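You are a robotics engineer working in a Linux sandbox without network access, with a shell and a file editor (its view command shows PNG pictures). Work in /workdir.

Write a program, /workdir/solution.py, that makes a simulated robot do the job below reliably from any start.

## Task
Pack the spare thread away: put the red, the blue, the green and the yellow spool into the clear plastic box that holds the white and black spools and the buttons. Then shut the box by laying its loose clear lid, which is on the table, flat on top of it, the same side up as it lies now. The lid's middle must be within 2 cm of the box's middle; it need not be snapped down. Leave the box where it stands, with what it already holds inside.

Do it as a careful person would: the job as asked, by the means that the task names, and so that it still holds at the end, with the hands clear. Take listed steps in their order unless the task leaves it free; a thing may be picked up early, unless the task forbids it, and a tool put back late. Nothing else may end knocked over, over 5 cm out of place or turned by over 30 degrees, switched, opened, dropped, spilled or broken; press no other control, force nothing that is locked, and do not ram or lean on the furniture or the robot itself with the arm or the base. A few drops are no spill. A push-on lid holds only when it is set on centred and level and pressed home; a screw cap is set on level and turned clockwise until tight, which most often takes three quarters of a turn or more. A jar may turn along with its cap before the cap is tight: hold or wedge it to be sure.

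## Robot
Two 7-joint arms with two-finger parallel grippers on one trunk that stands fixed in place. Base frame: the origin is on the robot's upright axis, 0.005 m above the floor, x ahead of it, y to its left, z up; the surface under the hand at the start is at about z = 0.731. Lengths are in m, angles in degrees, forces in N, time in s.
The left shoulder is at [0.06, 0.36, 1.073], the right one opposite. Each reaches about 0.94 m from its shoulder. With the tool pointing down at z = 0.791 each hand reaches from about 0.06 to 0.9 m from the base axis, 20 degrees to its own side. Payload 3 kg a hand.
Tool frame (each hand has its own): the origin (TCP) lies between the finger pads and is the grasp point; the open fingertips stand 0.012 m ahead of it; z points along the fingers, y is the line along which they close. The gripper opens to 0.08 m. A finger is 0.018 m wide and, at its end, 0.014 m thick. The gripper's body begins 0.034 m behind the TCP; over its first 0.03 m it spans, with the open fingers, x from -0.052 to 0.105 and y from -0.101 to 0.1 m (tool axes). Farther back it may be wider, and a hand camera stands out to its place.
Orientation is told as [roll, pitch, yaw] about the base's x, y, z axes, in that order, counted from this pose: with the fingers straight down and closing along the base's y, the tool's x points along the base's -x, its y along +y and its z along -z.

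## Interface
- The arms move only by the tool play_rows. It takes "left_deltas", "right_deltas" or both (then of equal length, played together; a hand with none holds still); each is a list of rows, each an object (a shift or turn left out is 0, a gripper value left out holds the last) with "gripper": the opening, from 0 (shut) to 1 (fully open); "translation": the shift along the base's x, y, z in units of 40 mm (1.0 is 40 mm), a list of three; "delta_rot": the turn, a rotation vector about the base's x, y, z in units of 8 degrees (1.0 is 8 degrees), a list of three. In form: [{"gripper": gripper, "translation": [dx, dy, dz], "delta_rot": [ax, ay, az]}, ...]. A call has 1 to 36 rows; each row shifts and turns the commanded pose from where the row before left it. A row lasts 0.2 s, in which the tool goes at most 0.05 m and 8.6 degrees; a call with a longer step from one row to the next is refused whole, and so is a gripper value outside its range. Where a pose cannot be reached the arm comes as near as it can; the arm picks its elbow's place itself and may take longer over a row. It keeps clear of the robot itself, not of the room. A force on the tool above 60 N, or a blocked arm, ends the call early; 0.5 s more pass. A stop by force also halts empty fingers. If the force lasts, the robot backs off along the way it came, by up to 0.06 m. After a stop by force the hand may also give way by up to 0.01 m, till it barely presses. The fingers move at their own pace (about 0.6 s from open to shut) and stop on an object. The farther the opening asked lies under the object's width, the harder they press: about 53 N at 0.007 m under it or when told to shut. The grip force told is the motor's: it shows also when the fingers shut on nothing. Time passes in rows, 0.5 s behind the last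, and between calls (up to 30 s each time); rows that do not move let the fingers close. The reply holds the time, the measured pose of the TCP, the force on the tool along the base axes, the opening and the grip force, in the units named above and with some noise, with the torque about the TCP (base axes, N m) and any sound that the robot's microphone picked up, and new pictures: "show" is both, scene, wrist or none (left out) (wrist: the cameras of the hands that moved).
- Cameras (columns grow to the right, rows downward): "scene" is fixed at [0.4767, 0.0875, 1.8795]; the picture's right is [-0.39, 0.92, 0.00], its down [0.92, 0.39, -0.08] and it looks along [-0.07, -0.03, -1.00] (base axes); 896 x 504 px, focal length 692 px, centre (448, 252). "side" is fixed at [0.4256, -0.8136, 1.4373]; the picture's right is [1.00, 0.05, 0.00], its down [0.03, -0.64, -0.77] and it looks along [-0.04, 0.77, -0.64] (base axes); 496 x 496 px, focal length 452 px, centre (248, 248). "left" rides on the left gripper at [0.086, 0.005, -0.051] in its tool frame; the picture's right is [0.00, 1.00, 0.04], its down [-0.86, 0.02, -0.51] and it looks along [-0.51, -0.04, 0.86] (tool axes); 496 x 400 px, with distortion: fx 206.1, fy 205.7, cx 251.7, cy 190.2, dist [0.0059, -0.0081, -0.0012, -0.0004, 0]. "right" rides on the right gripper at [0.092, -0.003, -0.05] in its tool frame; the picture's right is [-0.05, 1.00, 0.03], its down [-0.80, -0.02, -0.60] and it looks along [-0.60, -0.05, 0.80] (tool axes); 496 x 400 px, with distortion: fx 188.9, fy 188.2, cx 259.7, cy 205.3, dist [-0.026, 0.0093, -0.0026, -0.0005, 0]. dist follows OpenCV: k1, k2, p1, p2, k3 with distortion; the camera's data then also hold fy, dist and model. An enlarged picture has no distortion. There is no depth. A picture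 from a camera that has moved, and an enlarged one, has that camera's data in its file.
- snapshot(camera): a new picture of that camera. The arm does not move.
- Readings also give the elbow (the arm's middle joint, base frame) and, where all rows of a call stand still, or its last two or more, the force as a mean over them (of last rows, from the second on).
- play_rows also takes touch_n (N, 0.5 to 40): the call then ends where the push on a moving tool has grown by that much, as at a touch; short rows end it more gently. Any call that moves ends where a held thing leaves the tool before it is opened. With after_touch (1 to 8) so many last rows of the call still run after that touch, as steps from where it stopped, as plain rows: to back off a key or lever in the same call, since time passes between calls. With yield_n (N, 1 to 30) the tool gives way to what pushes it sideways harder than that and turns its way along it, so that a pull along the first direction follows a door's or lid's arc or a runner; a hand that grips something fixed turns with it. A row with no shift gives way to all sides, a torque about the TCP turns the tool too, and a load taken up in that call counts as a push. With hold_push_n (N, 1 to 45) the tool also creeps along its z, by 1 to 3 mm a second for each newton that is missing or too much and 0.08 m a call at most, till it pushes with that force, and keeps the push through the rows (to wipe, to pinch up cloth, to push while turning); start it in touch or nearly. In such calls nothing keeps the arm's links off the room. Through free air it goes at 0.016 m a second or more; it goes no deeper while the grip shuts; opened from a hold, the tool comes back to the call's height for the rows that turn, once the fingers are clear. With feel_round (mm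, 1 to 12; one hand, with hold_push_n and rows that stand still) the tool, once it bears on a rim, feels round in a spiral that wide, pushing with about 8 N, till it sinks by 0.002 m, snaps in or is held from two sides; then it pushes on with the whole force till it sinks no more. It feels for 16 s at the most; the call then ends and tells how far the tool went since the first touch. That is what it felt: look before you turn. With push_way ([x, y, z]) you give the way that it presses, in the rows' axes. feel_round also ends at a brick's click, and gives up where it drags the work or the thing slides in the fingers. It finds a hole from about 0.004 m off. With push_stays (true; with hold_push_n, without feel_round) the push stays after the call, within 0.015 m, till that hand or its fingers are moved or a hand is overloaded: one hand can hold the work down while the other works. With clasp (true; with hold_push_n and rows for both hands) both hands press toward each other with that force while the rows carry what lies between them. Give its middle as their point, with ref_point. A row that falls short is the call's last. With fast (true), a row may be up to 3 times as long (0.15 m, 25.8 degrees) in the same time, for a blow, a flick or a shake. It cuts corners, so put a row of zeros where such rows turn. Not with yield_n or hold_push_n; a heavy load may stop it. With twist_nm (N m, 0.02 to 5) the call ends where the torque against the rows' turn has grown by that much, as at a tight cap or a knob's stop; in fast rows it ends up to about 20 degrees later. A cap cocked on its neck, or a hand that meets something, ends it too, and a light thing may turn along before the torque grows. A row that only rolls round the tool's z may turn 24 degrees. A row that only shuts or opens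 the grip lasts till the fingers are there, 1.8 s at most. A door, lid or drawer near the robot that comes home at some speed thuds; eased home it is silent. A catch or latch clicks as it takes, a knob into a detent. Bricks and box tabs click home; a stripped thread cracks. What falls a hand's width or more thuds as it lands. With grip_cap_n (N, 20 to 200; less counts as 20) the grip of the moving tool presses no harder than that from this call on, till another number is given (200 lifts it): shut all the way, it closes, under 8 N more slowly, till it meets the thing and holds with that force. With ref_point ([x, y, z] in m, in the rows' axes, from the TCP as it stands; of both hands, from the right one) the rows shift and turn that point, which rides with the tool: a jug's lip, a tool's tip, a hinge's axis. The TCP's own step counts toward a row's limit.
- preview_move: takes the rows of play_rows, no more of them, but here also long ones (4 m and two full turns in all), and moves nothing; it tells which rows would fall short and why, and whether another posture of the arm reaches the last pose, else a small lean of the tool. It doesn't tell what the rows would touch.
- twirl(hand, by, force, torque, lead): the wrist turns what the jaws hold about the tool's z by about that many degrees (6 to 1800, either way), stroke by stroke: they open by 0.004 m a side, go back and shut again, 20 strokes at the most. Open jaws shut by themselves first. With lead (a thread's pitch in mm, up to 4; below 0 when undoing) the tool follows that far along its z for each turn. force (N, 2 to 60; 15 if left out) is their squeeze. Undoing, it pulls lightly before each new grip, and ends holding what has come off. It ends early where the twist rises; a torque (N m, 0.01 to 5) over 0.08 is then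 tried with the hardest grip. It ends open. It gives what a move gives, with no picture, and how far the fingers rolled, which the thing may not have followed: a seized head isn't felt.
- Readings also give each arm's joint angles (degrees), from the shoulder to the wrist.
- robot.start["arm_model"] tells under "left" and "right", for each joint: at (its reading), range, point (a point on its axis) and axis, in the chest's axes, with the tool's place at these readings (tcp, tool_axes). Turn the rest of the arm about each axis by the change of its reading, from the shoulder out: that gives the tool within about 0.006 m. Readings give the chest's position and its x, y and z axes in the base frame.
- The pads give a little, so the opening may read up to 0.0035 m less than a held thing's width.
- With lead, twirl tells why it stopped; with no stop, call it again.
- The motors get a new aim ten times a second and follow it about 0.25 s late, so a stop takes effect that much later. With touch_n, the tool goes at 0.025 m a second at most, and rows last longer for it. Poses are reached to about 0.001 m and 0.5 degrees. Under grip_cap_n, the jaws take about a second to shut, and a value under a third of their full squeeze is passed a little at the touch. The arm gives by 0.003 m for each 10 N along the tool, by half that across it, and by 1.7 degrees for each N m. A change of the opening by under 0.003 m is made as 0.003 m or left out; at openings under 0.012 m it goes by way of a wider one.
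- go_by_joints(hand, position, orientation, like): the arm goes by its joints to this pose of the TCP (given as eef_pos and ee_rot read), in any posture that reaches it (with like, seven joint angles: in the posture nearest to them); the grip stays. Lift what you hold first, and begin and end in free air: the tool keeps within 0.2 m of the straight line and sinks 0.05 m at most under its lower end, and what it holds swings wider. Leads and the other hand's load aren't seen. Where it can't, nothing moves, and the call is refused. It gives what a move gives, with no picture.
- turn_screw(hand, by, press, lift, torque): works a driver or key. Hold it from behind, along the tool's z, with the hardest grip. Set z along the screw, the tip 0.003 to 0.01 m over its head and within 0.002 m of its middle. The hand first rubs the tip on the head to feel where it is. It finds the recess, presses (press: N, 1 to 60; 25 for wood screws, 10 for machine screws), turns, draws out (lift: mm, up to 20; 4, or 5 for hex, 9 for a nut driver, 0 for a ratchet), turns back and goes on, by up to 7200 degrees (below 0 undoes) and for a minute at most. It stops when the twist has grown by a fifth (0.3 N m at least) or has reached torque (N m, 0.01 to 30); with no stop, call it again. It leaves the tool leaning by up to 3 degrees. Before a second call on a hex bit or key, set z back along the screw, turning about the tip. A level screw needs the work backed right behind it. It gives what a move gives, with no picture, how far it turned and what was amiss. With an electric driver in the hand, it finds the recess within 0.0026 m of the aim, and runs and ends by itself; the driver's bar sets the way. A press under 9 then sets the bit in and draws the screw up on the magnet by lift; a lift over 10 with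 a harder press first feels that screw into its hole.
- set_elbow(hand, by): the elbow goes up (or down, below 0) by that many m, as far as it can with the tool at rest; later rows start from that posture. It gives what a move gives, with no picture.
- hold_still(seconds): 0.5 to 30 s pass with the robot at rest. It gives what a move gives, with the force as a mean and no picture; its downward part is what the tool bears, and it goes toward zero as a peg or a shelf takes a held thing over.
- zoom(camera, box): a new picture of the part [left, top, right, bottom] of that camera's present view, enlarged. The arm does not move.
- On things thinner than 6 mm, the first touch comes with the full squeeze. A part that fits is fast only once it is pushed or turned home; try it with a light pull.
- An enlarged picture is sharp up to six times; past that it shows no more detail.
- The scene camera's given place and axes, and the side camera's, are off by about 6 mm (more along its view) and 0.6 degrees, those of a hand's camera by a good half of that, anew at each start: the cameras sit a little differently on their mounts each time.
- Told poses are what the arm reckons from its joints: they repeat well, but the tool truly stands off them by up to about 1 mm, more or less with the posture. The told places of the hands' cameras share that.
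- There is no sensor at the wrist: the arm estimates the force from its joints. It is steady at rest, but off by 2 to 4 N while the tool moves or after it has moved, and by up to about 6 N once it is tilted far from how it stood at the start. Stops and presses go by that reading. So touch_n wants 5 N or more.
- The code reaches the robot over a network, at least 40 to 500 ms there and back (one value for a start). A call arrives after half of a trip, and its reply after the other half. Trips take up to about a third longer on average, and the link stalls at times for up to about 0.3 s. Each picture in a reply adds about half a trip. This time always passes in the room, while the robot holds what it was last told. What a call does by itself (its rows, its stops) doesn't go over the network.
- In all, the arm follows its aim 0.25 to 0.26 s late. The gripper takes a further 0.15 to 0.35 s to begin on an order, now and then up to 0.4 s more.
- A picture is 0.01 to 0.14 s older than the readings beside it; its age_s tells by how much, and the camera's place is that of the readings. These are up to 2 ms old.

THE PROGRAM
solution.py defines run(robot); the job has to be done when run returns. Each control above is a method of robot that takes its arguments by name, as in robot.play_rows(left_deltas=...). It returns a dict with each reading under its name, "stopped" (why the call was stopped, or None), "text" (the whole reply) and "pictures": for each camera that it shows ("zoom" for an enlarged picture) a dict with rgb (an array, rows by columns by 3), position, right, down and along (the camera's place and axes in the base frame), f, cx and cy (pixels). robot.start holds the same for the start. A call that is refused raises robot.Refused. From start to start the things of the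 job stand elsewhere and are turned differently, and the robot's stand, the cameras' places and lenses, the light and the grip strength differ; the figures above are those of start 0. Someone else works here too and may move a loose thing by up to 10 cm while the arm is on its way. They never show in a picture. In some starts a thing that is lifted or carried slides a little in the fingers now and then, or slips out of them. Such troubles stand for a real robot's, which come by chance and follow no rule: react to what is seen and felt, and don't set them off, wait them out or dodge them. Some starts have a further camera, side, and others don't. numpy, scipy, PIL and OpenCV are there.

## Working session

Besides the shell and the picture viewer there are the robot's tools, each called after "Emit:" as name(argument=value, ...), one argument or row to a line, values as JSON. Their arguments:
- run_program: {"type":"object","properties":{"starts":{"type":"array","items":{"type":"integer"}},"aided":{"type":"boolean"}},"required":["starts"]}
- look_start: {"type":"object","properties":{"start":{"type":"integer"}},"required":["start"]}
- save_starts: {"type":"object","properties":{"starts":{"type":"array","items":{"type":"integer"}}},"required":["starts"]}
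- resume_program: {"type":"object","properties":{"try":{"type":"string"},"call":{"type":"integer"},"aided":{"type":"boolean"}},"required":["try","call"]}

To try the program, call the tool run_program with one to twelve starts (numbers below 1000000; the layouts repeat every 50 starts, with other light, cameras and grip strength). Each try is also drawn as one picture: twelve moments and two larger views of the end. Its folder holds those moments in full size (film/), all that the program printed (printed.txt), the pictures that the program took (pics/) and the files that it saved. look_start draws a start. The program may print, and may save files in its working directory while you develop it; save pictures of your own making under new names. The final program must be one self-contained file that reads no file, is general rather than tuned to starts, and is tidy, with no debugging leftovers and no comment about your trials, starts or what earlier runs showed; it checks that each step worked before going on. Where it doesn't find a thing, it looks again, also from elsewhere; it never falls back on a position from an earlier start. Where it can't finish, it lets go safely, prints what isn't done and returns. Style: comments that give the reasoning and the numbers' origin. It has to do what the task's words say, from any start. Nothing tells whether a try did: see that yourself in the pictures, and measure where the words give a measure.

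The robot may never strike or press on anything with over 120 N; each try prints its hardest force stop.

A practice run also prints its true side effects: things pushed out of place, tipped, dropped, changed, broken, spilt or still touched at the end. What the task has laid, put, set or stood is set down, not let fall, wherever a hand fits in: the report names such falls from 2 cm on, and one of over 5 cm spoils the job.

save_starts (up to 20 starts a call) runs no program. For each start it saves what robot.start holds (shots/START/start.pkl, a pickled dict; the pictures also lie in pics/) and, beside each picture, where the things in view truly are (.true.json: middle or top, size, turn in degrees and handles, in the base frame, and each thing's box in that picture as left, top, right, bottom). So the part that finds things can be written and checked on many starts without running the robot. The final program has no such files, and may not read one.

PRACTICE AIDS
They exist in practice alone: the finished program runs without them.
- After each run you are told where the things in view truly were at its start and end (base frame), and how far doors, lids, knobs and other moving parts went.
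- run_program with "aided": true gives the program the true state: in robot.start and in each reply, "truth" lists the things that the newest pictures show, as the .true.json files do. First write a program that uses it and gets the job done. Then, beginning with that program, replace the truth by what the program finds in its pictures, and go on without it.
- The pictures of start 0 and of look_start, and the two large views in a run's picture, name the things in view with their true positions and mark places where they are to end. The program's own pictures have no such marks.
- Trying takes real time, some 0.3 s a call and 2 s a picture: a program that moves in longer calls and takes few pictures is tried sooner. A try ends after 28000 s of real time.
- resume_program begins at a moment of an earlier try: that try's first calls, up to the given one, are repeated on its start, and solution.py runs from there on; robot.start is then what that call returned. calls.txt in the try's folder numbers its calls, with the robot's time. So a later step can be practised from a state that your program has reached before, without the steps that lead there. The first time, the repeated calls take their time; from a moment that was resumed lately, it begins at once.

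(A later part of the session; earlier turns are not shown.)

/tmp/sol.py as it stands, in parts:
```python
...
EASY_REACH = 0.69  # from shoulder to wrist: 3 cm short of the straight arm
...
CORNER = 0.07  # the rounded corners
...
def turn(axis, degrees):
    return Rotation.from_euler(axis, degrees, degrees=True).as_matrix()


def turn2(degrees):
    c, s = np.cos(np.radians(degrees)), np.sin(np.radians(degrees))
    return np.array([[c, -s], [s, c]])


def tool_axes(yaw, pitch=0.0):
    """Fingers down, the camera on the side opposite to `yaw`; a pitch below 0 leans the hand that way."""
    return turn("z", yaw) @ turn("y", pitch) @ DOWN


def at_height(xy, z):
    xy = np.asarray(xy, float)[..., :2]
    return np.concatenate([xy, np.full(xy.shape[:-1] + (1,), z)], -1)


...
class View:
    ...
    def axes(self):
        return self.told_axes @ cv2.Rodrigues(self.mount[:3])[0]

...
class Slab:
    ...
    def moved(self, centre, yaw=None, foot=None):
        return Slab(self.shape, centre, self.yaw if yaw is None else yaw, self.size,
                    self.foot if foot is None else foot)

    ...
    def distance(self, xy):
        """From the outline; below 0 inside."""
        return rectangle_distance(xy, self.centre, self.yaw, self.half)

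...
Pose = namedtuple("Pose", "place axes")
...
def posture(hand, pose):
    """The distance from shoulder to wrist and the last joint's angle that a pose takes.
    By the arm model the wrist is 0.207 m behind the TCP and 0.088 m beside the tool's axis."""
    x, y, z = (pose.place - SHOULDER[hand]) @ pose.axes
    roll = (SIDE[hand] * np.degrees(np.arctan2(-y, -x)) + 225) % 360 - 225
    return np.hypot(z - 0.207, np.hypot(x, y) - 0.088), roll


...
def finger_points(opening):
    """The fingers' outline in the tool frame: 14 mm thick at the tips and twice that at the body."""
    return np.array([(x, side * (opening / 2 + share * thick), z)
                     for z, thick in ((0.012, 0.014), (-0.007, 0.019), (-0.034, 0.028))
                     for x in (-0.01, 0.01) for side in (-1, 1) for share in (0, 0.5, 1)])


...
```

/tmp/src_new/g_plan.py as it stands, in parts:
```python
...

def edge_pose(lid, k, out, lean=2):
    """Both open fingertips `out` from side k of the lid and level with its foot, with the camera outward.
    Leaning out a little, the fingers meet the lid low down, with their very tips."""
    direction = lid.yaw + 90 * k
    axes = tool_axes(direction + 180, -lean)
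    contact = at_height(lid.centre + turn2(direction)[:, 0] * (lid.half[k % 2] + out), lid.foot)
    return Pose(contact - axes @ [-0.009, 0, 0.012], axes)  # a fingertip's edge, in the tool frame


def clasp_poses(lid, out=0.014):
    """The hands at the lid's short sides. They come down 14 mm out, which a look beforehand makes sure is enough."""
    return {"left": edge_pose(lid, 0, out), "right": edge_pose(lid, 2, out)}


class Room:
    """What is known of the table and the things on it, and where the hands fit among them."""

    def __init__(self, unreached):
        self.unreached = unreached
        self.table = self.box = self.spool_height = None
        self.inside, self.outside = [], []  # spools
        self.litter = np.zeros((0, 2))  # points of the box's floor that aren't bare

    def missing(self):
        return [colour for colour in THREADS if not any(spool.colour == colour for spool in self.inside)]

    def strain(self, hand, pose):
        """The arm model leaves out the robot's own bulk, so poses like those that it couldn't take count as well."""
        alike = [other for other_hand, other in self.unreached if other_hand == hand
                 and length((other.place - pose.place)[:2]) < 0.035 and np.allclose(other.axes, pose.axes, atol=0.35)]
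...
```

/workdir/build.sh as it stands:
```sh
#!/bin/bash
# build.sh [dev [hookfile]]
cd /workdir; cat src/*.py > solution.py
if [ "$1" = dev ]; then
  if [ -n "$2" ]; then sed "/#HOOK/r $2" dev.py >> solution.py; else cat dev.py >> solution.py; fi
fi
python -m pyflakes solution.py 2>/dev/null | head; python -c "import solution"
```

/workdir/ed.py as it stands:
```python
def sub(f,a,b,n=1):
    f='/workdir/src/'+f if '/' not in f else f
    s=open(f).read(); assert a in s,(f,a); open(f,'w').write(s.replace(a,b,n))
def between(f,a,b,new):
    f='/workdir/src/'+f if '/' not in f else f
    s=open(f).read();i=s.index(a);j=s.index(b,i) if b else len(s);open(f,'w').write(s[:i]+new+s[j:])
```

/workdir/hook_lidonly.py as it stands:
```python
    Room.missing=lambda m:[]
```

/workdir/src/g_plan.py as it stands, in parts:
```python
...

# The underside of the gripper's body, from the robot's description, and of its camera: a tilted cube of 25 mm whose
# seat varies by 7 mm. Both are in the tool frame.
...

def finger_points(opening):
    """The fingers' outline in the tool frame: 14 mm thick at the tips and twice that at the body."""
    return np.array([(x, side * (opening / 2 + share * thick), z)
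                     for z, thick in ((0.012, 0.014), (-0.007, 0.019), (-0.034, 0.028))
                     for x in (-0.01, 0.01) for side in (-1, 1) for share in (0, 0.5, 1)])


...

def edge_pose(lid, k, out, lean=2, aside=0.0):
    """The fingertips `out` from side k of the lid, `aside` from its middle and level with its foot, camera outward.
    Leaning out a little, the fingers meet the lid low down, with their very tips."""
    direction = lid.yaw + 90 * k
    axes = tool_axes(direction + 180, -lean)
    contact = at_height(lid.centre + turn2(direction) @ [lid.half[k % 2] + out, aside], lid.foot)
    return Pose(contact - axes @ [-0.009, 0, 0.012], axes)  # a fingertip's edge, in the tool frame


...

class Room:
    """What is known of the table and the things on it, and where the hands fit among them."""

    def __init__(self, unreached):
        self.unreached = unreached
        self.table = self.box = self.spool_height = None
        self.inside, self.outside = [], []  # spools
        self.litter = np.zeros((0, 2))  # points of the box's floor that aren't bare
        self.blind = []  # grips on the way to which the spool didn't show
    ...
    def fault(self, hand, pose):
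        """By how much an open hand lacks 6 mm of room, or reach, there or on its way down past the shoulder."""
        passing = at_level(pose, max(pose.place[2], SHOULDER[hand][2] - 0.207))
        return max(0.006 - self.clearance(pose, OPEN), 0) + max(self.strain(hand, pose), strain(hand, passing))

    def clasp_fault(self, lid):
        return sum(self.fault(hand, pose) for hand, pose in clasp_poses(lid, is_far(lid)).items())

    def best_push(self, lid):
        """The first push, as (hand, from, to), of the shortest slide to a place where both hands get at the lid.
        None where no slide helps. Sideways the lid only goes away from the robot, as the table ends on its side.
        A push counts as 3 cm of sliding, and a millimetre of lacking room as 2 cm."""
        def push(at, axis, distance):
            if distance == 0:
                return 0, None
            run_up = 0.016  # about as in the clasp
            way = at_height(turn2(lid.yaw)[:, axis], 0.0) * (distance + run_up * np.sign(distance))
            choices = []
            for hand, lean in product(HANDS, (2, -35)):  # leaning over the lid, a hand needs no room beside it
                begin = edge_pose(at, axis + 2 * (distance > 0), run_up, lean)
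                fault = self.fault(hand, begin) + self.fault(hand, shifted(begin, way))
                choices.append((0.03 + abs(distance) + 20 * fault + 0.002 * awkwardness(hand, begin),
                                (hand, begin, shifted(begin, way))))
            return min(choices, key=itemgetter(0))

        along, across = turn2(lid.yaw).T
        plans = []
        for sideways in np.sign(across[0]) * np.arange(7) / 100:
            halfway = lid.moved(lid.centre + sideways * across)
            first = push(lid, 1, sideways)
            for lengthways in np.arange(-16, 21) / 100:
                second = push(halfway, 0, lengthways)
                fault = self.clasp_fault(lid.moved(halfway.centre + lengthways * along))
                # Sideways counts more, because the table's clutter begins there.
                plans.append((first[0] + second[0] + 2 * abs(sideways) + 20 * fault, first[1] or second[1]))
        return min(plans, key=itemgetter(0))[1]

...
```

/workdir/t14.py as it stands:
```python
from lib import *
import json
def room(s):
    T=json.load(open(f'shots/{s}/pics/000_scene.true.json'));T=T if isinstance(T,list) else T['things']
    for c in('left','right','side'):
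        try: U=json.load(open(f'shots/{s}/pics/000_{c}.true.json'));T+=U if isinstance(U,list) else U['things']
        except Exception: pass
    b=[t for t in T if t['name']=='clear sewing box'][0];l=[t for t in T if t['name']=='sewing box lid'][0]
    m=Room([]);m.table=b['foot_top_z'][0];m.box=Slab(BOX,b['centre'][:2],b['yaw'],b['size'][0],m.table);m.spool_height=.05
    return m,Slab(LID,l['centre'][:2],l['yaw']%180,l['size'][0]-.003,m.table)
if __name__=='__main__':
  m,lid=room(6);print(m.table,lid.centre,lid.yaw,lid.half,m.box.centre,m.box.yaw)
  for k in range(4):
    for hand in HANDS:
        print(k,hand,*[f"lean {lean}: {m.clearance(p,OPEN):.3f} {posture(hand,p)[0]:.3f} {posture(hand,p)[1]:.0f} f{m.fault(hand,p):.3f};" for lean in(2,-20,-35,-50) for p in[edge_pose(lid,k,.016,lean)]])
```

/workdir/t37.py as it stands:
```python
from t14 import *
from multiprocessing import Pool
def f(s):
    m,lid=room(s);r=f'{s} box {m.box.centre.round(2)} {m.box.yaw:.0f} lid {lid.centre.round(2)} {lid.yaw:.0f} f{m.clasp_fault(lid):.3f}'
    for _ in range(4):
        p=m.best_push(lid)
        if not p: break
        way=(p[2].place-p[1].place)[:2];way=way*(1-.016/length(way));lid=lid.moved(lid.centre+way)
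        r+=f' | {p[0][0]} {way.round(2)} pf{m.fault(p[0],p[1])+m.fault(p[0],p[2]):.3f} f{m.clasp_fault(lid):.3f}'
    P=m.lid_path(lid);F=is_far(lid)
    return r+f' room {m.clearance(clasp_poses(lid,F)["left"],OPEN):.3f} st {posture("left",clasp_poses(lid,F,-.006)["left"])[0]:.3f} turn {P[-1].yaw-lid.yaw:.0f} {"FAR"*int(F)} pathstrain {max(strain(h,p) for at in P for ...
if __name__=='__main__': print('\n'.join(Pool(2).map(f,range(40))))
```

Emit:
run_program(
  starts=[40,41,42,43,44,45,46,47,48,49],
)

```text
start 40: the program ran to its end; ended at 425 s after 219 calls; force stops 0; side effects: none; picture: runs/034_start40/film.png
truly, at the start (base frame, m): thread spool middle [0.442, 0.454, 0.75], turned -24.0 degrees; clear sewing box middle [0.473, 0.153, 0.762], turned 47.0 degrees; thread spool middle [0.567, 0.454, 0.75], turned -141.0 degrees; thread spool middle [0.531, 0.343, 0.75], turned -179.0 degrees; thread spool middle [0.573, 0.336, 0.75], turned -130.0 degrees; sewing box lid middle [0.417, -0.35, 0.73], turned -92.0 degrees; thread spool middle [0.472, 0.103, 0.754], turned 47.0 degrees; thread spool middle [0.459, 0.166, 0.754], turned 47.0 degrees; coat button middle [0.523, 0.165, 0.731], turned 47.0 degrees; cleaning brush middle [0.708, -0.026, 0.734], turned 17.0 degrees; coat button middle [0.492, 0.194, 0.731], turned 47.0 degrees; cross-head screwdriver middle [0.725, 0.034, 0.731], turned 0.0 degrees; coat button middle [0.544, 0.188, 0.731], turned 47.0 degrees; flat screwdriver middle [0.718, 0.093, 0.731], turned 2.0 degrees; small steel dish middle [0.729, -0.094, 0.739], turned -87.0 degrees; coat button middle [0.513, 0.217, 0.731], turned 47.0 degrees
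truly, at the end (base frame, m): thread spool middle [0.431, 0.124, 0.754], turned 17.0 degrees; clear sewing box middle [0.473, 0.154, 0.762], turned 48.0 degrees; thread spool middle [0.412, 0.151, 0.754], turned -141.0 degrees; thread spool middle [0.497, 0.154, 0.754], turned -158.0 degrees; thread spool middle [0.517, 0.193, 0.754], turned -137.0 degrees; sewing box lid middle [0.473, 0.154, 0.798], turned -133.0 degrees
truly, parts that move: multimeter dial turns from 0 (shut) to 100 (open) degrees: 0 at the start, 0 to 0 on the way, 0 at the end

start 41: the program ran to its end; ended at 480 s after 238 calls; force stops 0; side effects: none; picture: runs/034_start41/film.png
truly, at the start (base frame, m): thread spool middle [0.432, 0.234, 0.756], turned 113.0 degrees; clear sewing box middle [0.473, 0.017, 0.769], turned -167.0 degrees; thread spool middle [0.603, 0.504, 0.756], turned 177.0 degrees; thread spool middle [0.519, 0.512, 0.756], turned -105.0 degrees; thread spool middle [0.527, 0.281, 0.756], turned 95.0 degrees; sewing box lid middle [0.446, -0.294, 0.737], turned -90.0 degrees; thread spool middle [0.503, 0.058, 0.76], turned -167.0 degrees; thread spool middle [0.477, -0.002, 0.76], turned -167.0 degrees; lid middle [0.871, -0.01, 0.847], turned -52.0 degrees; coat button middle [0.434, -0.008, 0.738], turned -167.0 degrees; coat button middle [0.424, 0.035, 0.738], turned -167.0 degrees; cross-head screwdriver middle [0.739, 0.112, 0.738], turned -2.0 degrees; small steel dish middle [0.776, -0.029, 0.746], turned -90.0 degrees; cleaning brush middle [0.771, 0.051, 0.741], turned 28.0 degrees; coat button middle [0.403, -0.015, 0.738], turned -167.0 degrees; coat button middle [0.393, 0.027, 0.738], turned -167.0 degrees
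truly, at the end (base frame, m): thread spool middle [0.54, 0.032, 0.76], turned -177.0 degrees; clear sewing box middle [0.473, 0.017, 0.769], turned -167.0 degrees; thread spool middle [0.438, -0.033, 0.76], turned 126.0 degrees; thread spool middle [0.454, 0.032, 0.76], turned -105.0 degrees; thread spool middle [0.525, -0.011, 0.76], turned 86.0 degrees; sewing box lid middle [0.473, 0.017, 0.806], turned 13.0 degrees
truly, parts that move: multimeter dial turns from 0 (shut) to 100 (open) degrees: 0 at the start, 0 to 0 on the way, 0 at the end; kitchen scale tare button slides from 0 (shut) to 2 (open) mm: -0 at the start, -0 to -0 on the way, -0 at the end; soldering station switch turns from 0 (shut) to 16 (open) degrees: -0 at the start, -0 to -0 on the way, -0 at the end; heat dial turns from 0 (shut) to 100 (open) degrees: 0 at the start, 0 to 0 on the way, 0 at the end

start 42: the program ran to its end; ended at 374 s after 219 calls; force stops 0; side effects: none; picture: runs/034_start42/film.png
truly, at the start (base frame, m): thread spool middle [0.526, 0.297, 0.742], turned -114.0 degrees; clear sewing box middle [0.546, -0.024, 0.755], turned -82.0 degrees; thread spool middle [0.478, 0.491, 0.742], turned 85.0 degrees; thread spool middle [0.52, 0.456, 0.742], turned -171.0 degrees; thread spool middle [0.373, 0.478, 0.742], turned 108.0 degrees; sewing box lid middle [0.453, -0.335, 0.723], turned -86.0 degrees; thread spool middle [0.508, 0.009, 0.746], turned -82.0 degrees; thread spool middle [0.565, -0.021, 0.746], turned -82.0 degrees; coat button middle [0.566, -0.064, 0.724], turned -82.0 degrees; coat button middle [0.524, -0.07, 0.724], turned -82.0 degrees; coat button middle [0.571, -0.095, 0.724], turned -82.0 degrees; coat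 button middle [0.528, -0.101, 0.724], turned -82.0 degrees; cross-head screwdriver middle [0.715, 0.083, 0.724], turned 2.0 degrees; star screwdriver middle [0.713, 0.11, 0.724], turned 5.0 degrees; flat screwdriver middle [0.712, 0.136, 0.724], turned 8.0 degrees; cleaning brush middle [0.745, 0.015, 0.727], turned 17.0 degrees
truly, at the end (base frame, m): thread spool middle [0.55, -0.08, 0.746], turned -117.0 degrees; clear sewing box middle [0.546, -0.022, 0.755], turned -82.0 degrees; thread spool middle [0.521, -0.041, 0.746], turned 93.0 degrees; thread spool middle [0.554, 0.014, 0.746], turned 180.0 degrees; thread spool middle [0.543, 0.047, 0.746], turned 37.0 degrees; sewing box lid middle [0.546, -0.022, 0.791], turned -82.0 degrees
truly, parts that move: kitchen scale tare button slides from 0 (shut) to 2 (open) mm: -0 at the start, -0 to -0 on the way, -0 at the end; multimeter dial turns from 0 (shut) to 100 (open) degrees: 0 at the start, 0 to 0 on the way, 0 at the end

start 43: the program ran to its end; ended at 421 s after 222 calls; force stops 0; side effects: none; picture: runs/034_start43/film.png
truly, at the start (base frame, m): thread spool middle [0.512, 0.171, 0.809], turned -148.0 degrees; clear sewing box middle [0.531, -0.051, 0.823], turned 177.0 degrees; thread spool middle [0.62, 0.265, 0.809], turned 168.0 degrees; thread spool middle [0.612, 0.399, 0.809], turned 150.0 degrees; thread spool middle [0.619, 0.35, 0.809], turned -8.0 degrees; sewing box lid middle [0.497, -0.455, 0.789], turned -92.0 degrees; thread spool middle [0.53, -0.072, 0.813], turned 177.0 degrees; thread spool middle [0.574, -0.017, 0.813], turned 177.0 degrees; cleaning brush middle [0.792, -0.127, 0.793], turned 32.0 degrees; cross-head screwdriver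 middle [0.825, -0.043, 0.79], turned 5.0 degrees; coat button middle [0.484, -0.065, 0.79], turned 177.0 degrees; small steel dish middle [0.843, -0.187, 0.799], turned -119.0 degrees; star screwdriver middle [0.82, -0.001, 0.79], turned -1.0 degrees; coat button middle [0.486, -0.018, 0.79], turned 177.0 degrees; lid middle [0.995, -0.124, 0.907], turned -112.0 degrees; coat button middle [0.45, -0.063, 0.79], turned 177.0 degrees
truly, at the end (base frame, m): thread spool middle [0.583, -0.1, 0.813], turned -168.0 degrees; clear sewing box middle [0.531, -0.051, 0.823], turned 177.0 degrees; thread spool middle [0.517, -0.036, 0.813], turned 148.0 degrees; thread spool middle [0.606, -0.062, 0.813], turned -180.0 degrees; thread spool middle [0.481, -0.097, 0.813], turned -58.0 degrees; sewing box lid middle [0.532, -0.052, 0.867], turned -1.0 degrees; repair ticket middle [0.017, 0.919, 0.981], turned -2.0 degrees
truly, parts that move: multimeter dial turns from 0 (shut) to 100 (open) degrees: 0 at the start, 0 to 0 on the way, 0 at the end; kitchen scale tare button slides from 0 (shut) to 2 (open) mm: -0 at the start, -0 to -0 on the way, -0 at the end

start 44: the program ran to its end; ended at 780 s after 427 calls; force stops 0; side effects: none; picture: runs/034_start44/film.png
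truly, at the start (base frame, m): thread spool middle [0.55, 0.185, 0.767], turned 50.0 degrees; clear sewing box middle [0.63, -0.075, 0.779], turned 70.0 degrees; thread spool middle [0.622, 0.359, 0.767], turned -10.0 degrees; thread spool middle [0.615, 0.317, 0.767], turned -73.0 degrees; thread spool middle [0.69, 0.23, 0.767], turned -145.0 degrees; sewing box lid middle [0.641, -0.41, 0.747], turned -83.0 degrees; thread spool middle [0.649, -0.122, 0.771], turned 70.0 degrees; thread spool middle [0.611, -0.068, 0.771], turned 70.0 degrees; coat button middle [0.672, -0.043, 0.748], turned 70.0 degrees; coat button middle [0.631, -0.029, 0.748], turned 70.0 degrees; coat button middle [0.682, -0.013, 0.748], turned 70.0 degrees; coat button middle [0.641, 0.001, 0.748], turned 70.0 degrees; scrap circuit board middle [0.784, 0.367, 0.748], turned -76.0 degrees; scrap tray middle [0.797, 0.313, 0.757], turned -76.0 degrees; scrap circuit board middle [0.797, 0.314, 0.748], turned -76.0 degrees; cleaning brush middle [0.882, -0.034, 0.751], turned 16.0 degrees
truly, at the end (base frame, m): thread spool middle [0.634, -0.072, 0.771], turned -36.0 degrees; clear sewing box middle [0.618, -0.085, 0.779], turned 76.0 degrees; thread spool middle [0.605, -0.16, 0.771], turned -65.0 degrees; thread spool middle [0.589, -0.13, 0.771], turned -158.0 degrees; thread spool middle [0.589, -0.027, 0.771], turned -112.0 degrees; sewing box lid middle [0.621, -0.083, 0.819], turned -107.0 degrees; pen middle [0.18, 0.844, 0.931], turned -6.0 degrees
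truly, parts that move: kitchen scale tare button slides from 0 (shut) to 2 (open) mm: -0 at the start, -0 to -0 on the way, -0 at the end; multimeter dial turns from 0 (shut) to 100 (open) degrees: 0 at the start, 0 to 0 on the way, 0 at the end
Looking again: a move was stopped: stopped in row 17 (left hand): the force on the tool changed by as much as was asked; the commanded pose now lies on the row's line, as far along as the tool got
Looking again: a finger came down on the lid or on something else
Looking again: a pose was out of reach
Looking again: a move was stopped: stopped in row 16 (left hand): the force on the tool changed by as much as was asked; the commanded pose now lies on the row's line, as far along as the tool got
Looking again: a move was stopped: stopped in row 16 (left hand): the force on the tool changed by as much as was asked; the commanded pose now lies on the row's line, as far along as the tool got
Looking again: a move was stopped: stopped in row 16 (left hand): the force on the tool changed by as much as was asked; the commanded pose now lies on the row's line, as far along as the tool got
Looking again: a move was stopped: stopped in row 17 (left hand): the force on the tool changed by as much as was asked; the commanded pose now lies on the row's line, as far along as the tool got

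start 45: the program ran to its end; ended at 424 s after 221 calls; force stops 0; side effects: none; picture: runs/034_start45/film.png
truly, at the start (base frame, m): thread spool middle [0.466, 0.341, 0.741], turned 159.0 degrees; clear sewing box middle [0.537, 0.094, 0.754], turned 93.0 degrees; thread spool middle [0.449, 0.477, 0.741], turned 49.0 degrees; thread spool middle [0.489, 0.258, 0.741], turned 157.0 degrees; thread spool middle [0.378, 0.449, 0.741], turned 83.0 degrees; sewing box lid middle [0.441, -0.317, 0.722], turned -88.0 degrees; thread spool middle [0.572, 0.057, 0.745], turned 93.0 degrees; thread spool middle [0.518, 0.093, 0.745], turned 93.0 degrees; cleaning brush middle [0.727, 0.032, 0.726], turned 2.0 degrees; small steel dish middle [0.744, -0.051, 0.732], turned -99.0 degrees; coat button middle [0.563, 0.138, 0.723], turned 93.0 degrees; coat button middle [0.52, 0.136, 0.723], turned 93.0 degrees; cross-head screwdriver middle [0.743, 0.076, 0.723], turned -9.0 degrees; star screwdriver middle [0.716, 0.121, 0.723], turned 3.0 degrees; coat button middle [0.561, 0.17, 0.723], turned 93.0 degrees; coat button middle [0.518, 0.168, 0.723], turned 93.0 degrees
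truly, at the end (base frame, m): thread spool middle [0.578, 0.116, 0.745], turned -152.0 degrees; clear sewing box middle [0.537, 0.094, 0.754], turned 93.0 degrees; thread spool middle [0.545, 0.112, 0.745], turned -52.0 degrees; thread spool middle [0.492, 0.137, 0.745], turned -144.0 degrees; thread spool middle [0.532, 0.028, 0.745], turned 13.0 degrees; sewing box lid middle [0.537, 0.096, 0.792], turned -87.0 degrees
truly, parts that move: multimeter dial turns from 0 (shut) to 100 (open) degrees: 0 at the start, 0 to 0 on the way, 0 at the end; soldering station switch turns from 0 (shut) to 16 (open) degrees: -0 at the start, -0 to -0 on the way, -0 at the end

start 46: the program ran to its end; ended at 445 s after 224 calls; force stops 0; side effects: none; picture: runs/034_start46/film.png
truly, at the start (base frame, m): thread spool middle [0.393, 0.188, 0.748], turned 5.0 degrees; clear sewing box middle [0.411, -0.019, 0.759], turned 77.0 degrees; thread spool middle [0.457, 0.373, 0.748], turned 70.0 degrees; thread spool middle [0.35, 0.364, 0.748], turned 64.0 degrees; thread spool middle [0.375, 0.322, 0.748], turned 100.0 degrees; sewing box lid middle [0.424, -0.443, 0.728], turned -85.0 degrees; lid middle [0.872, -0.108, 0.836], turned -49.0 degrees; small steel dish middle [0.699, -0.152, 0.737], turned -86.0 degrees; cleaning brush middle [0.693, -0.082, 0.731], turned 5.0 degrees; cross-head screwdriver middle [0.688, -0.031, 0.728], turned 8.0 degrees; thread spool middle [0.435, -0.064, 0.752], turned 77.0 degrees; scrap circuit board middle [0.647, 0.325, 0.728], turned -56.0 degrees; flat screwdriver middle [0.676, 0.032, 0.728], turned 9.0 degrees; black test lead middle [0.732, -0.257, 0.729]; black test lead plug middle [0.69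, -0.349, 0.759], turned -85.0 degrees; scrap tray middle [0.678, 0.28, 0.738], turned -56.0 degrees
truly, at the end (base frame, m): thread spool middle [0.433, 0.035, 0.752], turned 4.0 degrees; clear sewing box middle [0.411, -0.019, 0.759], turned 77.0 degrees; thread spool middle [0.389, -0.049, 0.752], turned 49.0 degrees; thread spool middle [0.39, -0.086, 0.752], turned 5.0 degrees; thread spool middle [0.429, -0.006, 0.752], turned 0.0 degrees; sewing box lid middle [0.411, -0.019, 0.796], turned -103.0 degrees
truly, parts that move: kitchen scale tare button slides from 0 (shut) to 2 (open) mm: -0 at the start, -0 to -0 on the way, -0 at the end; sim card drawer slides from 0 (shut) to 95 (open) mm: 0 at the start, 0 to 0 on the way, 0 at the end; multimeter dial turns from 0 (shut) to 100 (open) degrees: 0 at the start, 0 to 0 on the way, 0 at the end

start 47: the program ran to its end; ended at 478 s after 222 calls; force stops 0; side effects: none; picture: runs/034_start47/film.png
truly, at the start (base frame, m): thread spool middle [0.57, 0.552, 0.843], turned 113.0 degrees; clear sewing box middle [0.463, 0.105, 0.858], turned -98.0 degrees; thread spool middle [0.53, 0.316, 0.843], turned -67.0 degrees; thread spool middle [0.33, 0.368, 0.843], turned 29.0 degrees; thread spool middle [0.316, 0.551, 0.843], turned -1.0 degrees; sewing box lid middle [0.436, -0.305, 0.823], turned -85.0 degrees; thread spool middle [0.484, 0.101, 0.847], turned -98.0 degrees; thread spool middle [0.432, 0.153, 0.847], turned -98.0 degrees; coat button middle [0.472, 0.054, 0.823], turned -98.0 degrees; coat button middle [0.466, 0.019, 0.823], turned -98.0 degrees; coat button middle [0.424, 0.061, 0.823], turned -98.0 degrees; coat button middle [0.418, 0.026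, 0.823], turned -98.0 degrees; cleaning brush middle [0.722, 0.106, 0.827], turned 2.0 degrees; star screwdriver middle [0.721, 0.204, 0.823], turned 6.0 degrees; small steel dish middle [0.72, 0.024, 0.833], turned -41.0 degrees; cross-head screwdriver middle [0.749, 0.164, 0.823], turned -9.0 degrees
truly, at the end (base frame, m): thread spool middle [0.519, 0.154, 0.847], turned 122.0 degrees; clear sewing box middle [0.462, 0.105, 0.858], turned -98.0 degrees; thread spool middle [0.5, 0.043, 0.847], turned -7.0 degrees; thread spool middle [0.44, 0.116, 0.847], turned 39.0 degrees; thread spool middle [0.484, 0.165, 0.847], turned -122.0 degrees; sewing box lid middle [0.462, 0.105, 0.899], turned -98.0 degrees
truly, parts that move: multimeter dial turns from 0 (shut) to 100 (open) degrees: 0 at the start, 0 to 0 on the way, 0 at the end; soldering station switch turns from 0 (shut) to 16 (open) degrees: -0 at the start, -0 to -0 on the way, -0 at the end; kitchen scale tare button slides from 0 (shut) to 2 (open) mm: -0 at the start, -0 to -0 on the way, -0 at the end

start 48: the program ran to its end; ended at 409 s after 225 calls; force stops 0; side effects: none; picture: runs/034_start48/film.png
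truly, at the start (base frame, m): thread spool middle [0.381, 0.472, 0.825], turned 49.0 degrees; clear sewing box middle [0.466, 0.077, 0.836], turned -177.0 degrees; thread spool middle [0.575, 0.251, 0.825], turned 76.0 degrees; thread spool middle [0.366, 0.273, 0.825], turned 76.0 degrees; thread spool middle [0.381, 0.366, 0.825], turned 116.0 degrees; sewing box lid middle [0.459, -0.368, 0.802], turned -83.0 degrees; scrap circuit board middle [0.667, 0.392, 0.803], turned -117.0 degrees; scrap tray middle [0.693, 0.443, 0.813], turned -117.0 degrees; scrap circuit board middle [0.693, 0.444, 0.803], turned -117.0 degrees; scrap circuit board middle [0.72, 0.496, 0.803], turned -117.0 degrees; thread spool middle [0.467, 0.056, 0.83], turned -177.0 degrees; thread spool middle [0.506, 0.115, 0.83], turned -177.0 degrees; coat button middle [0.42, 0.059, 0.803], turned -177.0 degrees; plastic pry tool middle [0.663, 0.199, 0.8], turned 1.0 degrees; coat button middle [0.385, 0.057, 0.803], turned -177.0 degrees; coat button middle [0.418, 0.106, 0.803], turned -177.0 degrees
truly, at the end (base frame, m): thread spool middle [0.451, 0.099, 0.83], turned 38.0 degrees; clear sewing box middle [0.465, 0.078, 0.836], turned -177.0 degrees; thread spool middle [0.414, 0.031, 0.83], turned 56.0 degrees; thread spool middle [0.519, 0.036, 0.83], turned 67.0 degrees; thread spool middle [0.539, 0.074, 0.83], turned 144.0 degrees; sewing box lid middle [0.466, 0.078, 0.876], turned 3.0 degrees
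truly, parts that move: kitchen scale tare button slides from 0 (shut) to 2 (open) mm: -0 at the start, -0 to -0 on the way, -0 at the end; multimeter dial turns from 0 (shut) to 100 (open) degrees: 0 at the start, 0 to 0 on the way, 0 at the end; soldering station switch turns from 0 (shut) to 16 (open) degrees: -0 at the start, -0 to -0 on the way, -0 at the end

start 49: the program ran to its end; ended at 398 s after 225 calls; force stops 0; side effects: none; picture: runs/034_start49/film.png
truly, at the start (base frame, m): thread spool middle [0.408, 0.529, 0.747], turned 151.0 degrees; clear sewing box middle [0.492, 0.12, 0.761], turned 172.0 degrees; thread spool middle [0.413, 0.366, 0.747], turned 175.0 degrees; thread spool middle [0.508, 0.487, 0.747], turned -174.0 degrees; thread spool middle [0.588, 0.504, 0.747], turned 132.0 degrees; sewing box lid middle [0.427, -0.278, 0.729], turned -90.0 degrees; thread spool middle [0.489, 0.102, 0.751], turned 172.0 degrees; coat button middle [0.417, 0.116, 0.73], turned 172.0 degrees; coat button middle [0.448, 0.112, 0.73], turned 172.0 degrees; coat button middle [0.423, 0.158, 0.73], turned 172.0 degrees; thread spool middle [0.534, 0.148, 0.751], turned 172.0 degrees; coat button middle [0.453, 0.154, 0.73], turned 172.0 degrees
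truly, at the end (base frame, m): thread spool middle [0.558, 0.112, 0.751], turned 151.0 degrees; clear sewing box middle [0.491, 0.121, 0.761], turned 172.0 degrees; thread spool middle [0.476, 0.136, 0.751], turned 175.0 degrees; thread spool middle [0.531, 0.072, 0.751], turned 125.0 degrees; thread spool middle [0.483, 0.166, 0.751], turned 61.0 degrees; sewing box lid middle [0.491, 0.121, 0.797], turned -8.0 degrees
truly, parts that move: multimeter dial turns from 0 (shut) to 100 (open) degrees: 0 at the start, 0 to 0 on the way, 0 at the end; soldering station switch turns from 0 (shut) to 16 (open) degrees: -0 at the start, -0 to -0 on the way, -0 at the end
```

View /workdir/runs/034_start44/film.png

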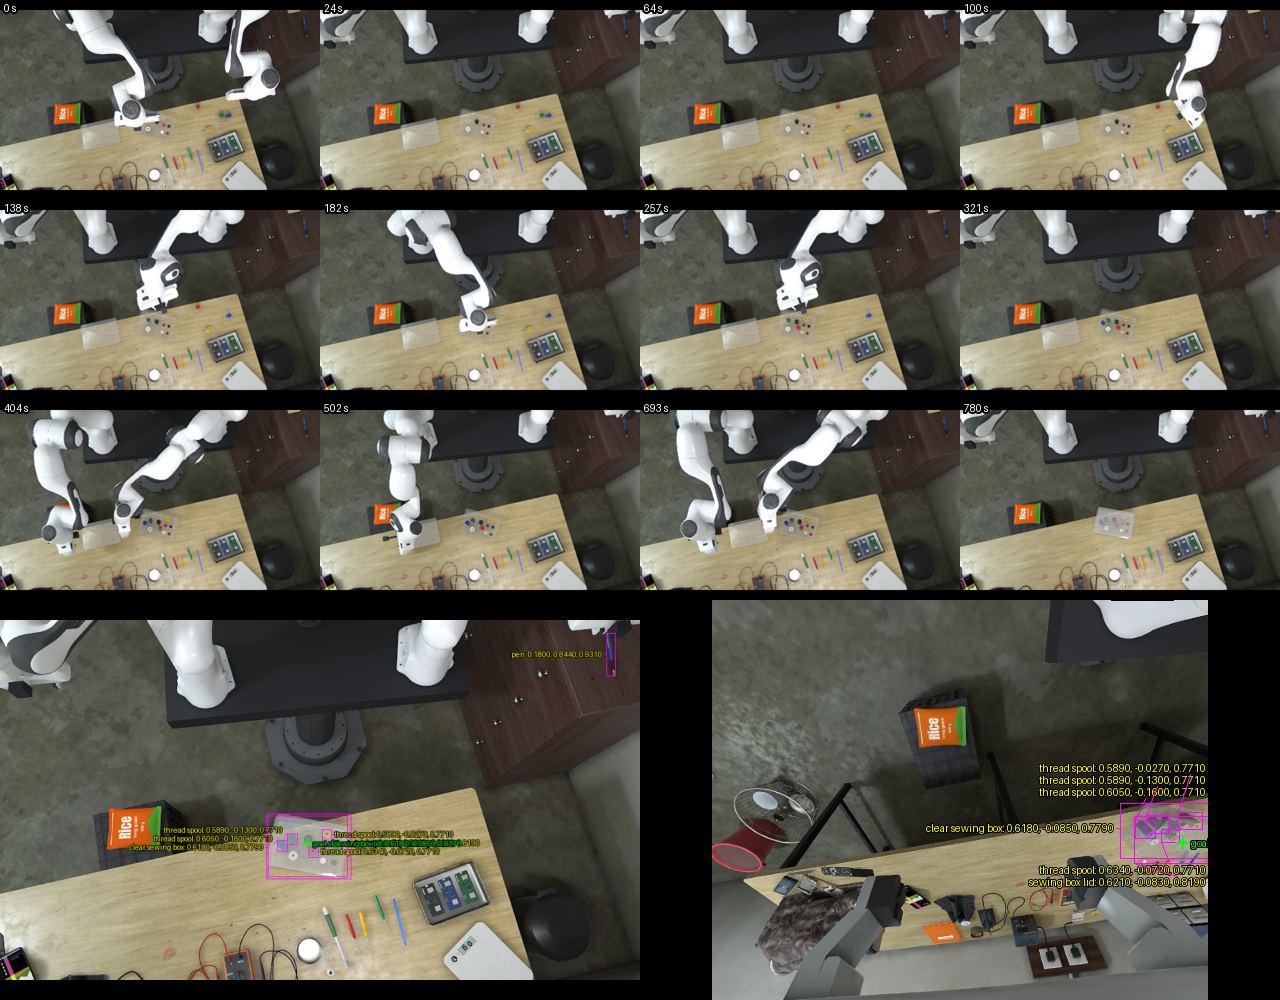

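Emit:
save_starts(
  starts=[40,41,42,43,44,45,46,47,48,49],
)

```text
shots/40: start.pkl, pics/000_scene.true.json, pics/000_right.true.json, pics/000_left.true.json, pics/000_side.true.json
shots/41: start.pkl, pics/000_scene.true.json, pics/000_right.true.json, pics/000_left.true.json, pics/000_side.true.json
shots/42: start.pkl, pics/000_scene.true.json, pics/000_right.true.json, pics/000_left.true.json, pics/000_side.true.json
shots/43: start.pkl, pics/000_scene.true.json, pics/000_right.true.json, pics/000_left.true.json, pics/000_side.true.json
shots/44: start.pkl, pics/000_scene.true.json, pics/000_right.true.json, pics/000_left.true.json, pics/000_side.true.json
shots/45: start.pkl, pics/000_scene.true.json, pics/000_right.true.json, pics/000_left.true.json, pics/000_side.true.json
shots/46: start.pkl, pics/000_scene.true.json, pics/000_right.true.json, pics/000_left.true.json, pics/000_side.true.json
shots/47: start.pkl, pics/000_scene.true.json, pics/000_right.true.json, pics/000_left.true.json, pics/000_side.true.json
shots/48: start.pkl, pics/000_scene.true.json, pics/000_right.true.json, pics/000_left.true.json, pics/000_side.true.json
shots/49: start.pkl, pics/000_scene.true.json, pics/000_right.true.json, pics/000_left.true.json, pics/000_side.true.json
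```

```bash
cd /workdir && sed -i 's/range(40))/range(int(sys.argv[1]),50))/' t37.py && python t37.py 40; cat > t40.py <<'E'
from t14 import *
from multiprocessing import Pool
B=np.array([(x,y,z) for x,z in((-.022,-.036),(0,-.036),(.022,-.036),(.027,-.06),(.032,-.09),(-.03,-.09)) for y in np.linspace(-.102,.102,21)]+[(-.052,y,-.045) for y in(-.03,0,.03)]+[(x,y,z) for x,z in((.075,-.055),(.1,-.046),(.115,-.064)) for y in(-.02,0,.02)])
TIP=np.array([(x,y,.012) for x in(-.009,.009) for y in(-.014,.014)])
def pose(lid,out,psi,o,s,aside):
    d=lid.yaw;n,t=at_height(turn2(d).T,0.)
    R=Rotation.from_rotvec(np.radians(o*t-s*n)).as_matrix();A=R@tool_axes(d+180+psi)
    T=TIP@A.T;c=T[(T@n+.3*T[:,2]).argmin()]
    p=at_height(lid.centre,lid.foot)+n*(lid.half[0]+out)+t*aside-c;p[2]=lid.foot-T[:,2].min()
    return Pose(p,A),c[2]-T[:,2].min()
def f(a):
    n,psi,s=a;m,lid=room(n);best=None
    for sh in np.arange(-.1,.12,.003):
        l=lid.moved(lid.centre+sh*turn2(lid.yaw)[:,0]);p,h=pose(l,.014,psi,14,s,.05)
        P=np.r_[B,finger_points(0)]@p.axes.T+p.place
        if np.maximum(m.box.distance(P[:,:2]),3*(P[:,2]-m.box.top)).min()<.006:break
        best=(posture('left',pose(l,-.006,psi,14,s,.05)[0]),(P[:len(B),2]-m.table).min(),h,sh)
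    return f'{best[0][0]:.3f}/{best[1]*1e3:3.0f}/{best[2]*1e3:.0f}'
if __name__=='__main__':
  with Pool(2) as P:
    for n in(44,32):
        print(n,'stretch / body over table mm / contact height; side lean 0 10 15 20 30')
        for psi in(-120,-90,-60,-30,0,15,30,45,60,90): print(psi,*P.map(f,[(n,psi,s) for s in(0,10,15,20,30)]),sep='\t')
E
python t40.py
```

```text
40 box [0.47 0.15] 47 lid [ 0.42 -0.35] 88 f0.000 room 0.131 st 0.620 turn -41  pathstrain 0.000
41 box [0.47 0.02] -167 lid [ 0.45 -0.29] 90 f0.014 | r [ 0.   -0.03] pf0.001 f0.000 room 0.006 st 0.609 turn 103  pathstrain 0.000
42 box [ 0.55 -0.02] -82 lid [ 0.45 -0.34] 94 f0.000 room 0.013 st 0.622 turn 4  pathstrain 0.000
43 box [ 0.53 -0.05] 177 lid [ 0.5  -0.46] 88 f0.000 room 0.060 st 0.678 turn 89 FAR pathstrain 0.000
44 box [ 0.63 -0.08] 70 lid [ 0.64 -0.41] 97 f0.049 room -0.019 st 0.731 turn -27 FAR pathstrain 0.024
45 box [0.54 0.09] 93 lid [ 0.44 -0.32] 92 f0.000 room 0.057 st 0.602 turn 1  pathstrain 0.000
46 box [ 0.41 -0.02] 77 lid [ 0.42 -0.44] 95 f0.000 room 0.064 st 0.649 turn -18 FAR pathstrain 0.000
47 box [0.46 0.1 ] -98 lid [ 0.44 -0.3 ] 95 f0.000 room 0.031 st 0.559 turn -13  pathstrain 0.000
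48 box [0.47 0.08] -177 lid [ 0.46 -0.37] 97 f0.000 room 0.107 st 0.628 turn 86  pathstrain 0.000
49 box [0.49 0.12] 172 lid [ 0.43 -0.28] 90 f0.000 room 0.085 st 0.565 turn 82  pathstrain 0.000
44 stretch / body over table mm / contact height; side lean 0 10 15 20 30
-120	0.733/ 27/8	0.714/ 32/8	0.708/ 34/8	0.700/ 34/8	0.690/ 24/10
-90	0.726/ 25/7	0.725/ 22/7	0.716/ 21/7	0.708/ 18/7	0.695/ 13/6
-60	0.742/ 27/8	0.709/ 20/8	0.701/ 14/9	0.693/  8/10	0.651/ -3/13
-30	0.742/ 33/7	0.722/ 21/10	0.714/ 14/11	0.706/  7/12	0.696/ -8/15
0	0.758/ 34/4	0.737/ 28/4	0.730/ 19/4	0.722/ 11/4	0.708/ -6/4
15	0.743/ 35/6	0.723/ 30/5	0.714/ 25/5	0.706/ 16/6	0.694/ -1/6
30	0.742/ 33/7	0.722/ 28/5	0.713/ 23/6	0.702/ 18/7	0.688/  6/8
45	0.741/ 29/8	0.724/ 29/7	0.715/ 22/6	0.707/ 15/7	0.694/  1/9
60	0.736/ 27/8	0.716/ 30/8	0.708/ 23/8	0.700/ 15/8	0.690/ -1/10
90	0.721/ 25/7	0.720/ 22/7	0.711/ 21/7	0.706/ 18/7	0.695/  2/6
32 stretch / body over table mm / contact height; side lean 0 10 15 20 30
-120	0.701/ 27/8	0.682/ 32/8	0.676/ 34/8	0.668/ 34/8	0.658/ 24/10
-90	0.694/ 25/7	0.683/ 22/7	0.677/ 21/7	0.668/ 18/7	0.660/ 13/6
-60	0.691/ 27/8	0.669/ 20/8	0.663/ 14/9	0.644/  8/10	0.633/ -3/13
-30	0.699/ 33/7	0.683/ 21/10	0.678/ 14/11	0.670/  7/12	0.660/ -8/15
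0	0.694/ 34/4	0.697/ 28/4	0.691/ 19/4	0.682/ 11/4	0.671/ -6/4
15	0.705/ 35/6	0.688/ 30/5	0.682/ 25/5	0.676/ 16/6	0.665/ -1/6
30	0.691/ 33/7	0.671/ 28/5	0.662/ 23/6	0.657/ 18/7	0.640/  6/8
45	0.701/ 29/8	0.676/ 29/7	0.670/ 22/6	0.665/ 15/7	0.654/  1/9
60	0.701/ 27/8	0.684/ 30/8	0.676/ 23/8	0.668/ 15/8	0.658/ -1/10
90	0.694/ 25/7	0.677/ 22/7	0.671/ 21/7	0.666/ 18/7	0.655/  2/6
```

```bash
cd /workdir && cat > t41.py <<'E'
from t40 import *
def g(a):
    psi,o,s=a;R=[]
    for n,dx,yaw in((44,0,None),(32,0,None),(44,0,90),(44,0,120),(44,.04,70),(44,-.03,85)):
        m,lid=room(n)
        if yaw: m.box=m.box.moved(m.box.centre+[dx,0],yaw)
        for sh in np.arange(-.1,.1,.002):
            l=lid.moved(lid.centre+sh*turn2(lid.yaw)[:,0]);p,h=pose(l,.014,psi,o,s,.05)
            P=np.r_[B,finger_points(0)]@p.axes.T+p.place
            if np.maximum(m.box.distance(P[:,:2]),3*(P[:,2]-m.box.top)).min()<.006:break
            st=posture('left',pose(l,-.006,psi,o,s,.05)[0])[0]
        R.append(st)
    return np.mean(R),a,np.round(R,3),round((P[:len(B),2]-m.table).min()*1e3),round(h*1e3,1)
with Pool(2) as P: R=P.map(g,list(product((0,5,10,15,20,30,45),(2,5,8,11,14),(15,20,24))))
for r in sorted([r for r in R if r[4]<=4.8 and r[3]>=12],key=itemgetter(0))[:10]: print(round(r[0],3),*r[1:])
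E
python t41.py
```

```text
0.699 (15, 11, 20) [0.709 0.68  0.699 0.692 0.684 0.728] 16 4.8
0.701 (20, 8, 20) [0.708 0.681 0.695 0.703 0.691 0.729] 17 4.4
0.702 (15, 8, 20) [0.715 0.684 0.701 0.698 0.681 0.732] 16 4.0
0.702 (15, 5, 20) [0.719 0.689 0.686 0.701 0.679 0.738] 16 3.1
0.703 (20, 11, 15) [0.712 0.683 0.696 0.702 0.696 0.731] 26 4.8
0.704 (10, 11, 20) [0.716 0.683 0.731 0.687 0.673 0.731] 14 4.4
0.704 (20, 5, 20) [0.712 0.686 0.695 0.709 0.688 0.733] 17 3.5
0.705 (30, 5, 20) [0.715 0.666 0.708 0.724 0.701 0.713] 19 4.4
0.705 (10, 8, 20) [0.719 0.687 0.725 0.692 0.672 0.735] 15 3.5
0.706 (5, 14, 20) [0.717 0.68  0.731 0.679 0.702 0.729] 12 4.8
```

```bash
cd /workdir && python - <<'E'
from ed import *
between('g_plan.py','# The underside of the gripper','def finger_points','''# The underside of the gripper's body and of its camera, in the tool frame, from the robot's description and drawing.
# The camera is a tilted cube of 25 mm on a bracket, and its seat varies by 7 mm.
BODY_POINTS = np.array(
    [(x, y, -0.034) for x in np.linspace(-0.05, 0.03, 5) for y in np.linspace(-0.1, 0.1, 11)]
    + [(x, y, z) for x, z in ((0.075, -0.055), (0.1, -0.046), (0.115, -0.064)) for y in (-0.02, 0, 0.02)])


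'''.replace(" and drawing"," and its looks"))
between('g_plan.py','def edge_pose','class Room','''def edge_pose(lid, k, out, lean=2):
    """Both open fingertips `out` from side k of the lid and level with its foot, with the camera outward.
    Leaning out a little, the fingers meet the lid low down, with their very tips."""
    direction = lid.yaw + 90 * k
    axes = tool_axes(direction + 180, -lean)
    contact = at_height(lid.centre + turn2(direction)[:, 0] * (lid.half[k % 2] + out), lid.foot)
    return Pose(contact - axes @ [-0.009, 0, 0.012], axes)  # a fingertip's edge, in the tool frame


def stretched_pose(lid, out):
    """The like at side 0 with a corner of the shut fingers, 12 mm short of the lid's rounding. With its camera swung
    away from the box and its wrist toward the shoulder, the left hand gains about 0.1 m. Any more lean would lift
    that corner over half the lid's height or bring the gripper's body down to the table."""
    axes = turn("z", lid.yaw) @ turn("x", -20) @ turn("y", 8) @ tool_axes(200)
    contact = at_height(lid.centre + turn2(lid.yaw) @ (lid.half + [out, -CORNER * lid.size - 0.012]), lid.foot)
    return Pose(contact - axes @ [-0.009, -0.014, 0.012], axes)


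def is_far(lid):
    """Whether the left arm has to stretch for a lid that lies on the right."""
    return posture("left", edge_pose(lid, 0, 0))[0] > EASY_REACH


def clasp_poses(lid, far, out=0.014):
    """The hands at the lid's short sides. They come down 14 mm out, which a look beforehand makes sure is enough."""
    return {"left": stretched_pose(lid, out) if far else edge_pose(lid, 0, out), "right": edge_pose(lid, 2, out)}


''')
between('g_plan.py','    def clasp_fault','    def best_push','''    def clasp_fault(self, lid):
        """Four fingertips hold the lid more squarely than three, which is worth a short slide."""
        far = is_far(lid)
        return sum(self.fault(hand, pose) for hand, pose in clasp_poses(lid, far).items()) + 0.006 * far

''')
E
python - <<'E'
from t40 import *
m,lid=room(44);a=stretched_pose(lid,.014);b,h=pose(lid,.014,20,8,20,.05);print(a.place-b.place,h,np.abs(a.axes-b.axes).max(),-.018*a.axes[2,0]);print((TIP@a.axes.T+a.place-at_height(lid.centre,lid.foot))@turn('z',lid.yaw),lid.half)
E
python t37.py 0 | grep -E "FAR|\||strain 0.0(0[1-9]|[1-9])"
```

```text
[ 0.0025  0.0001 -0.0043] 0.004405171028938448 0.02152704662043997 0.0043176729461686355
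[[ 0.1225  0.0479  0.    ]
 [ 0.132   0.0227  0.0077]
 [ 0.1392  0.0529 -0.0043]
 [ 0.1487  0.0277  0.0034]] [0.1085 0.0751]
1 box [ 0.48 -0.06] 78 lid [ 0.41 -0.4 ] 86 f0.028 | r [-0.   -0.05] pf0.000 f0.000 room 0.014 st 0.680 turn -8  pathstrain 0.000
3 box [0.42 0.03] -9 lid [ 0.33 -0.35] 86 f0.019 | l [-0.   -0.04] pf0.000 f0.000 room 0.085 st 0.593 turn 85  pathstrain 0.000
4 box [0.49 0.1 ] -94 lid [ 0.35 -0.37] 86 f0.000 room 0.125 st 0.608 turn 0  pathstrain 0.002
6 box [ 0.41 -0.02] -122 lid [ 0.34 -0.33] 86 f0.059 | r [ 0.04 -0.  ] pf0.000 f0.046 | r [-0.01 -0.08] pf0.000 f0.000 room 0.008 st 0.641 turn -28  pathstrain 0.000
8 box [ 0.43 -0.07] 7 lid [ 0.38 -0.36] 91 f0.030 | r [ 0.   -0.05] pf0.000 f0.000 room 0.010 st 0.649 turn 96  pathstrain 0.000
11 box [ 0.55 -0.04] 6 lid [ 0.5  -0.36] 94 f0.011 | r [ 0.   -0.02] pf0.000 f0.000 room 0.013 st 0.683 turn 92  pathstrain 0.000
17 box [0.47 0.01] -61 lid [ 0.47 -0.28] 96 f0.044 | r [ 0.01 -0.08] pf0.000 f0.000 room 0.006 st 0.656 turn 23  pathstrain 0.000
18 box [0.67 0.08] -87 lid [ 0.58 -0.44] 93 f0.006 room 0.029 st 0.686 turn 0 FAR pathstrain 0.000
20 box [0.51 0.01] 84 lid [ 0.44 -0.3 ] 88 f0.026 | r [-0.   -0.05] pf0.001 f0.000 room 0.014 st 0.629 turn -4  pathstrain 0.000
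21 box [ 0.51 -0.1 ] -85 lid [ 0.42 -0.39] 88 f0.012 | r [-0.   -0.05] pf0.000 f0.006 room 0.029 st 0.633 turn 7 FAR pathstrain 0.000
31 box [ 0.55 -0.06] 109 lid [ 0.47 -0.44] 94 f0.006 | r [-0.    0.01] pf0.000 f0.000 room 0.028 st 0.687 turn 15  pathstrain 0.000
32 box [ 0.55 -0.08] 81 lid [ 0.56 -0.47] 95 f0.006 room 0.019 st 0.691 turn -14 FAR pathstrain 0.000
41 box [0.47 0.02] -167 lid [ 0.45 -0.29] 90 f0.014 | r [ 0.   -0.03] pf0.001 f0.000 room 0.006 st 0.609 turn 103  pathstrain 0.000
43 box [ 0.53 -0.05] 177 lid [ 0.5  -0.46] 88 f0.006 | r [0.   0.05] pf0.000 f0.000 room 0.021 st 0.693 turn 89  pathstrain 0.000
44 box [ 0.63 -0.08] 70 lid [ 0.64 -0.41] 97 f0.013 room 0.009 st 0.714 turn -27 FAR pathstrain 0.005
46 box [ 0.41 -0.02] 77 lid [ 0.42 -0.44] 95 f0.006 | r [-0.    0.01] pf0.000 f0.000 room 0.054 st 0.688 turn -18  pathstrain 0.000
```

```bash
cd /workdir && ./build.sh dev hook_lidonly.py
```

```text
(no output)
```

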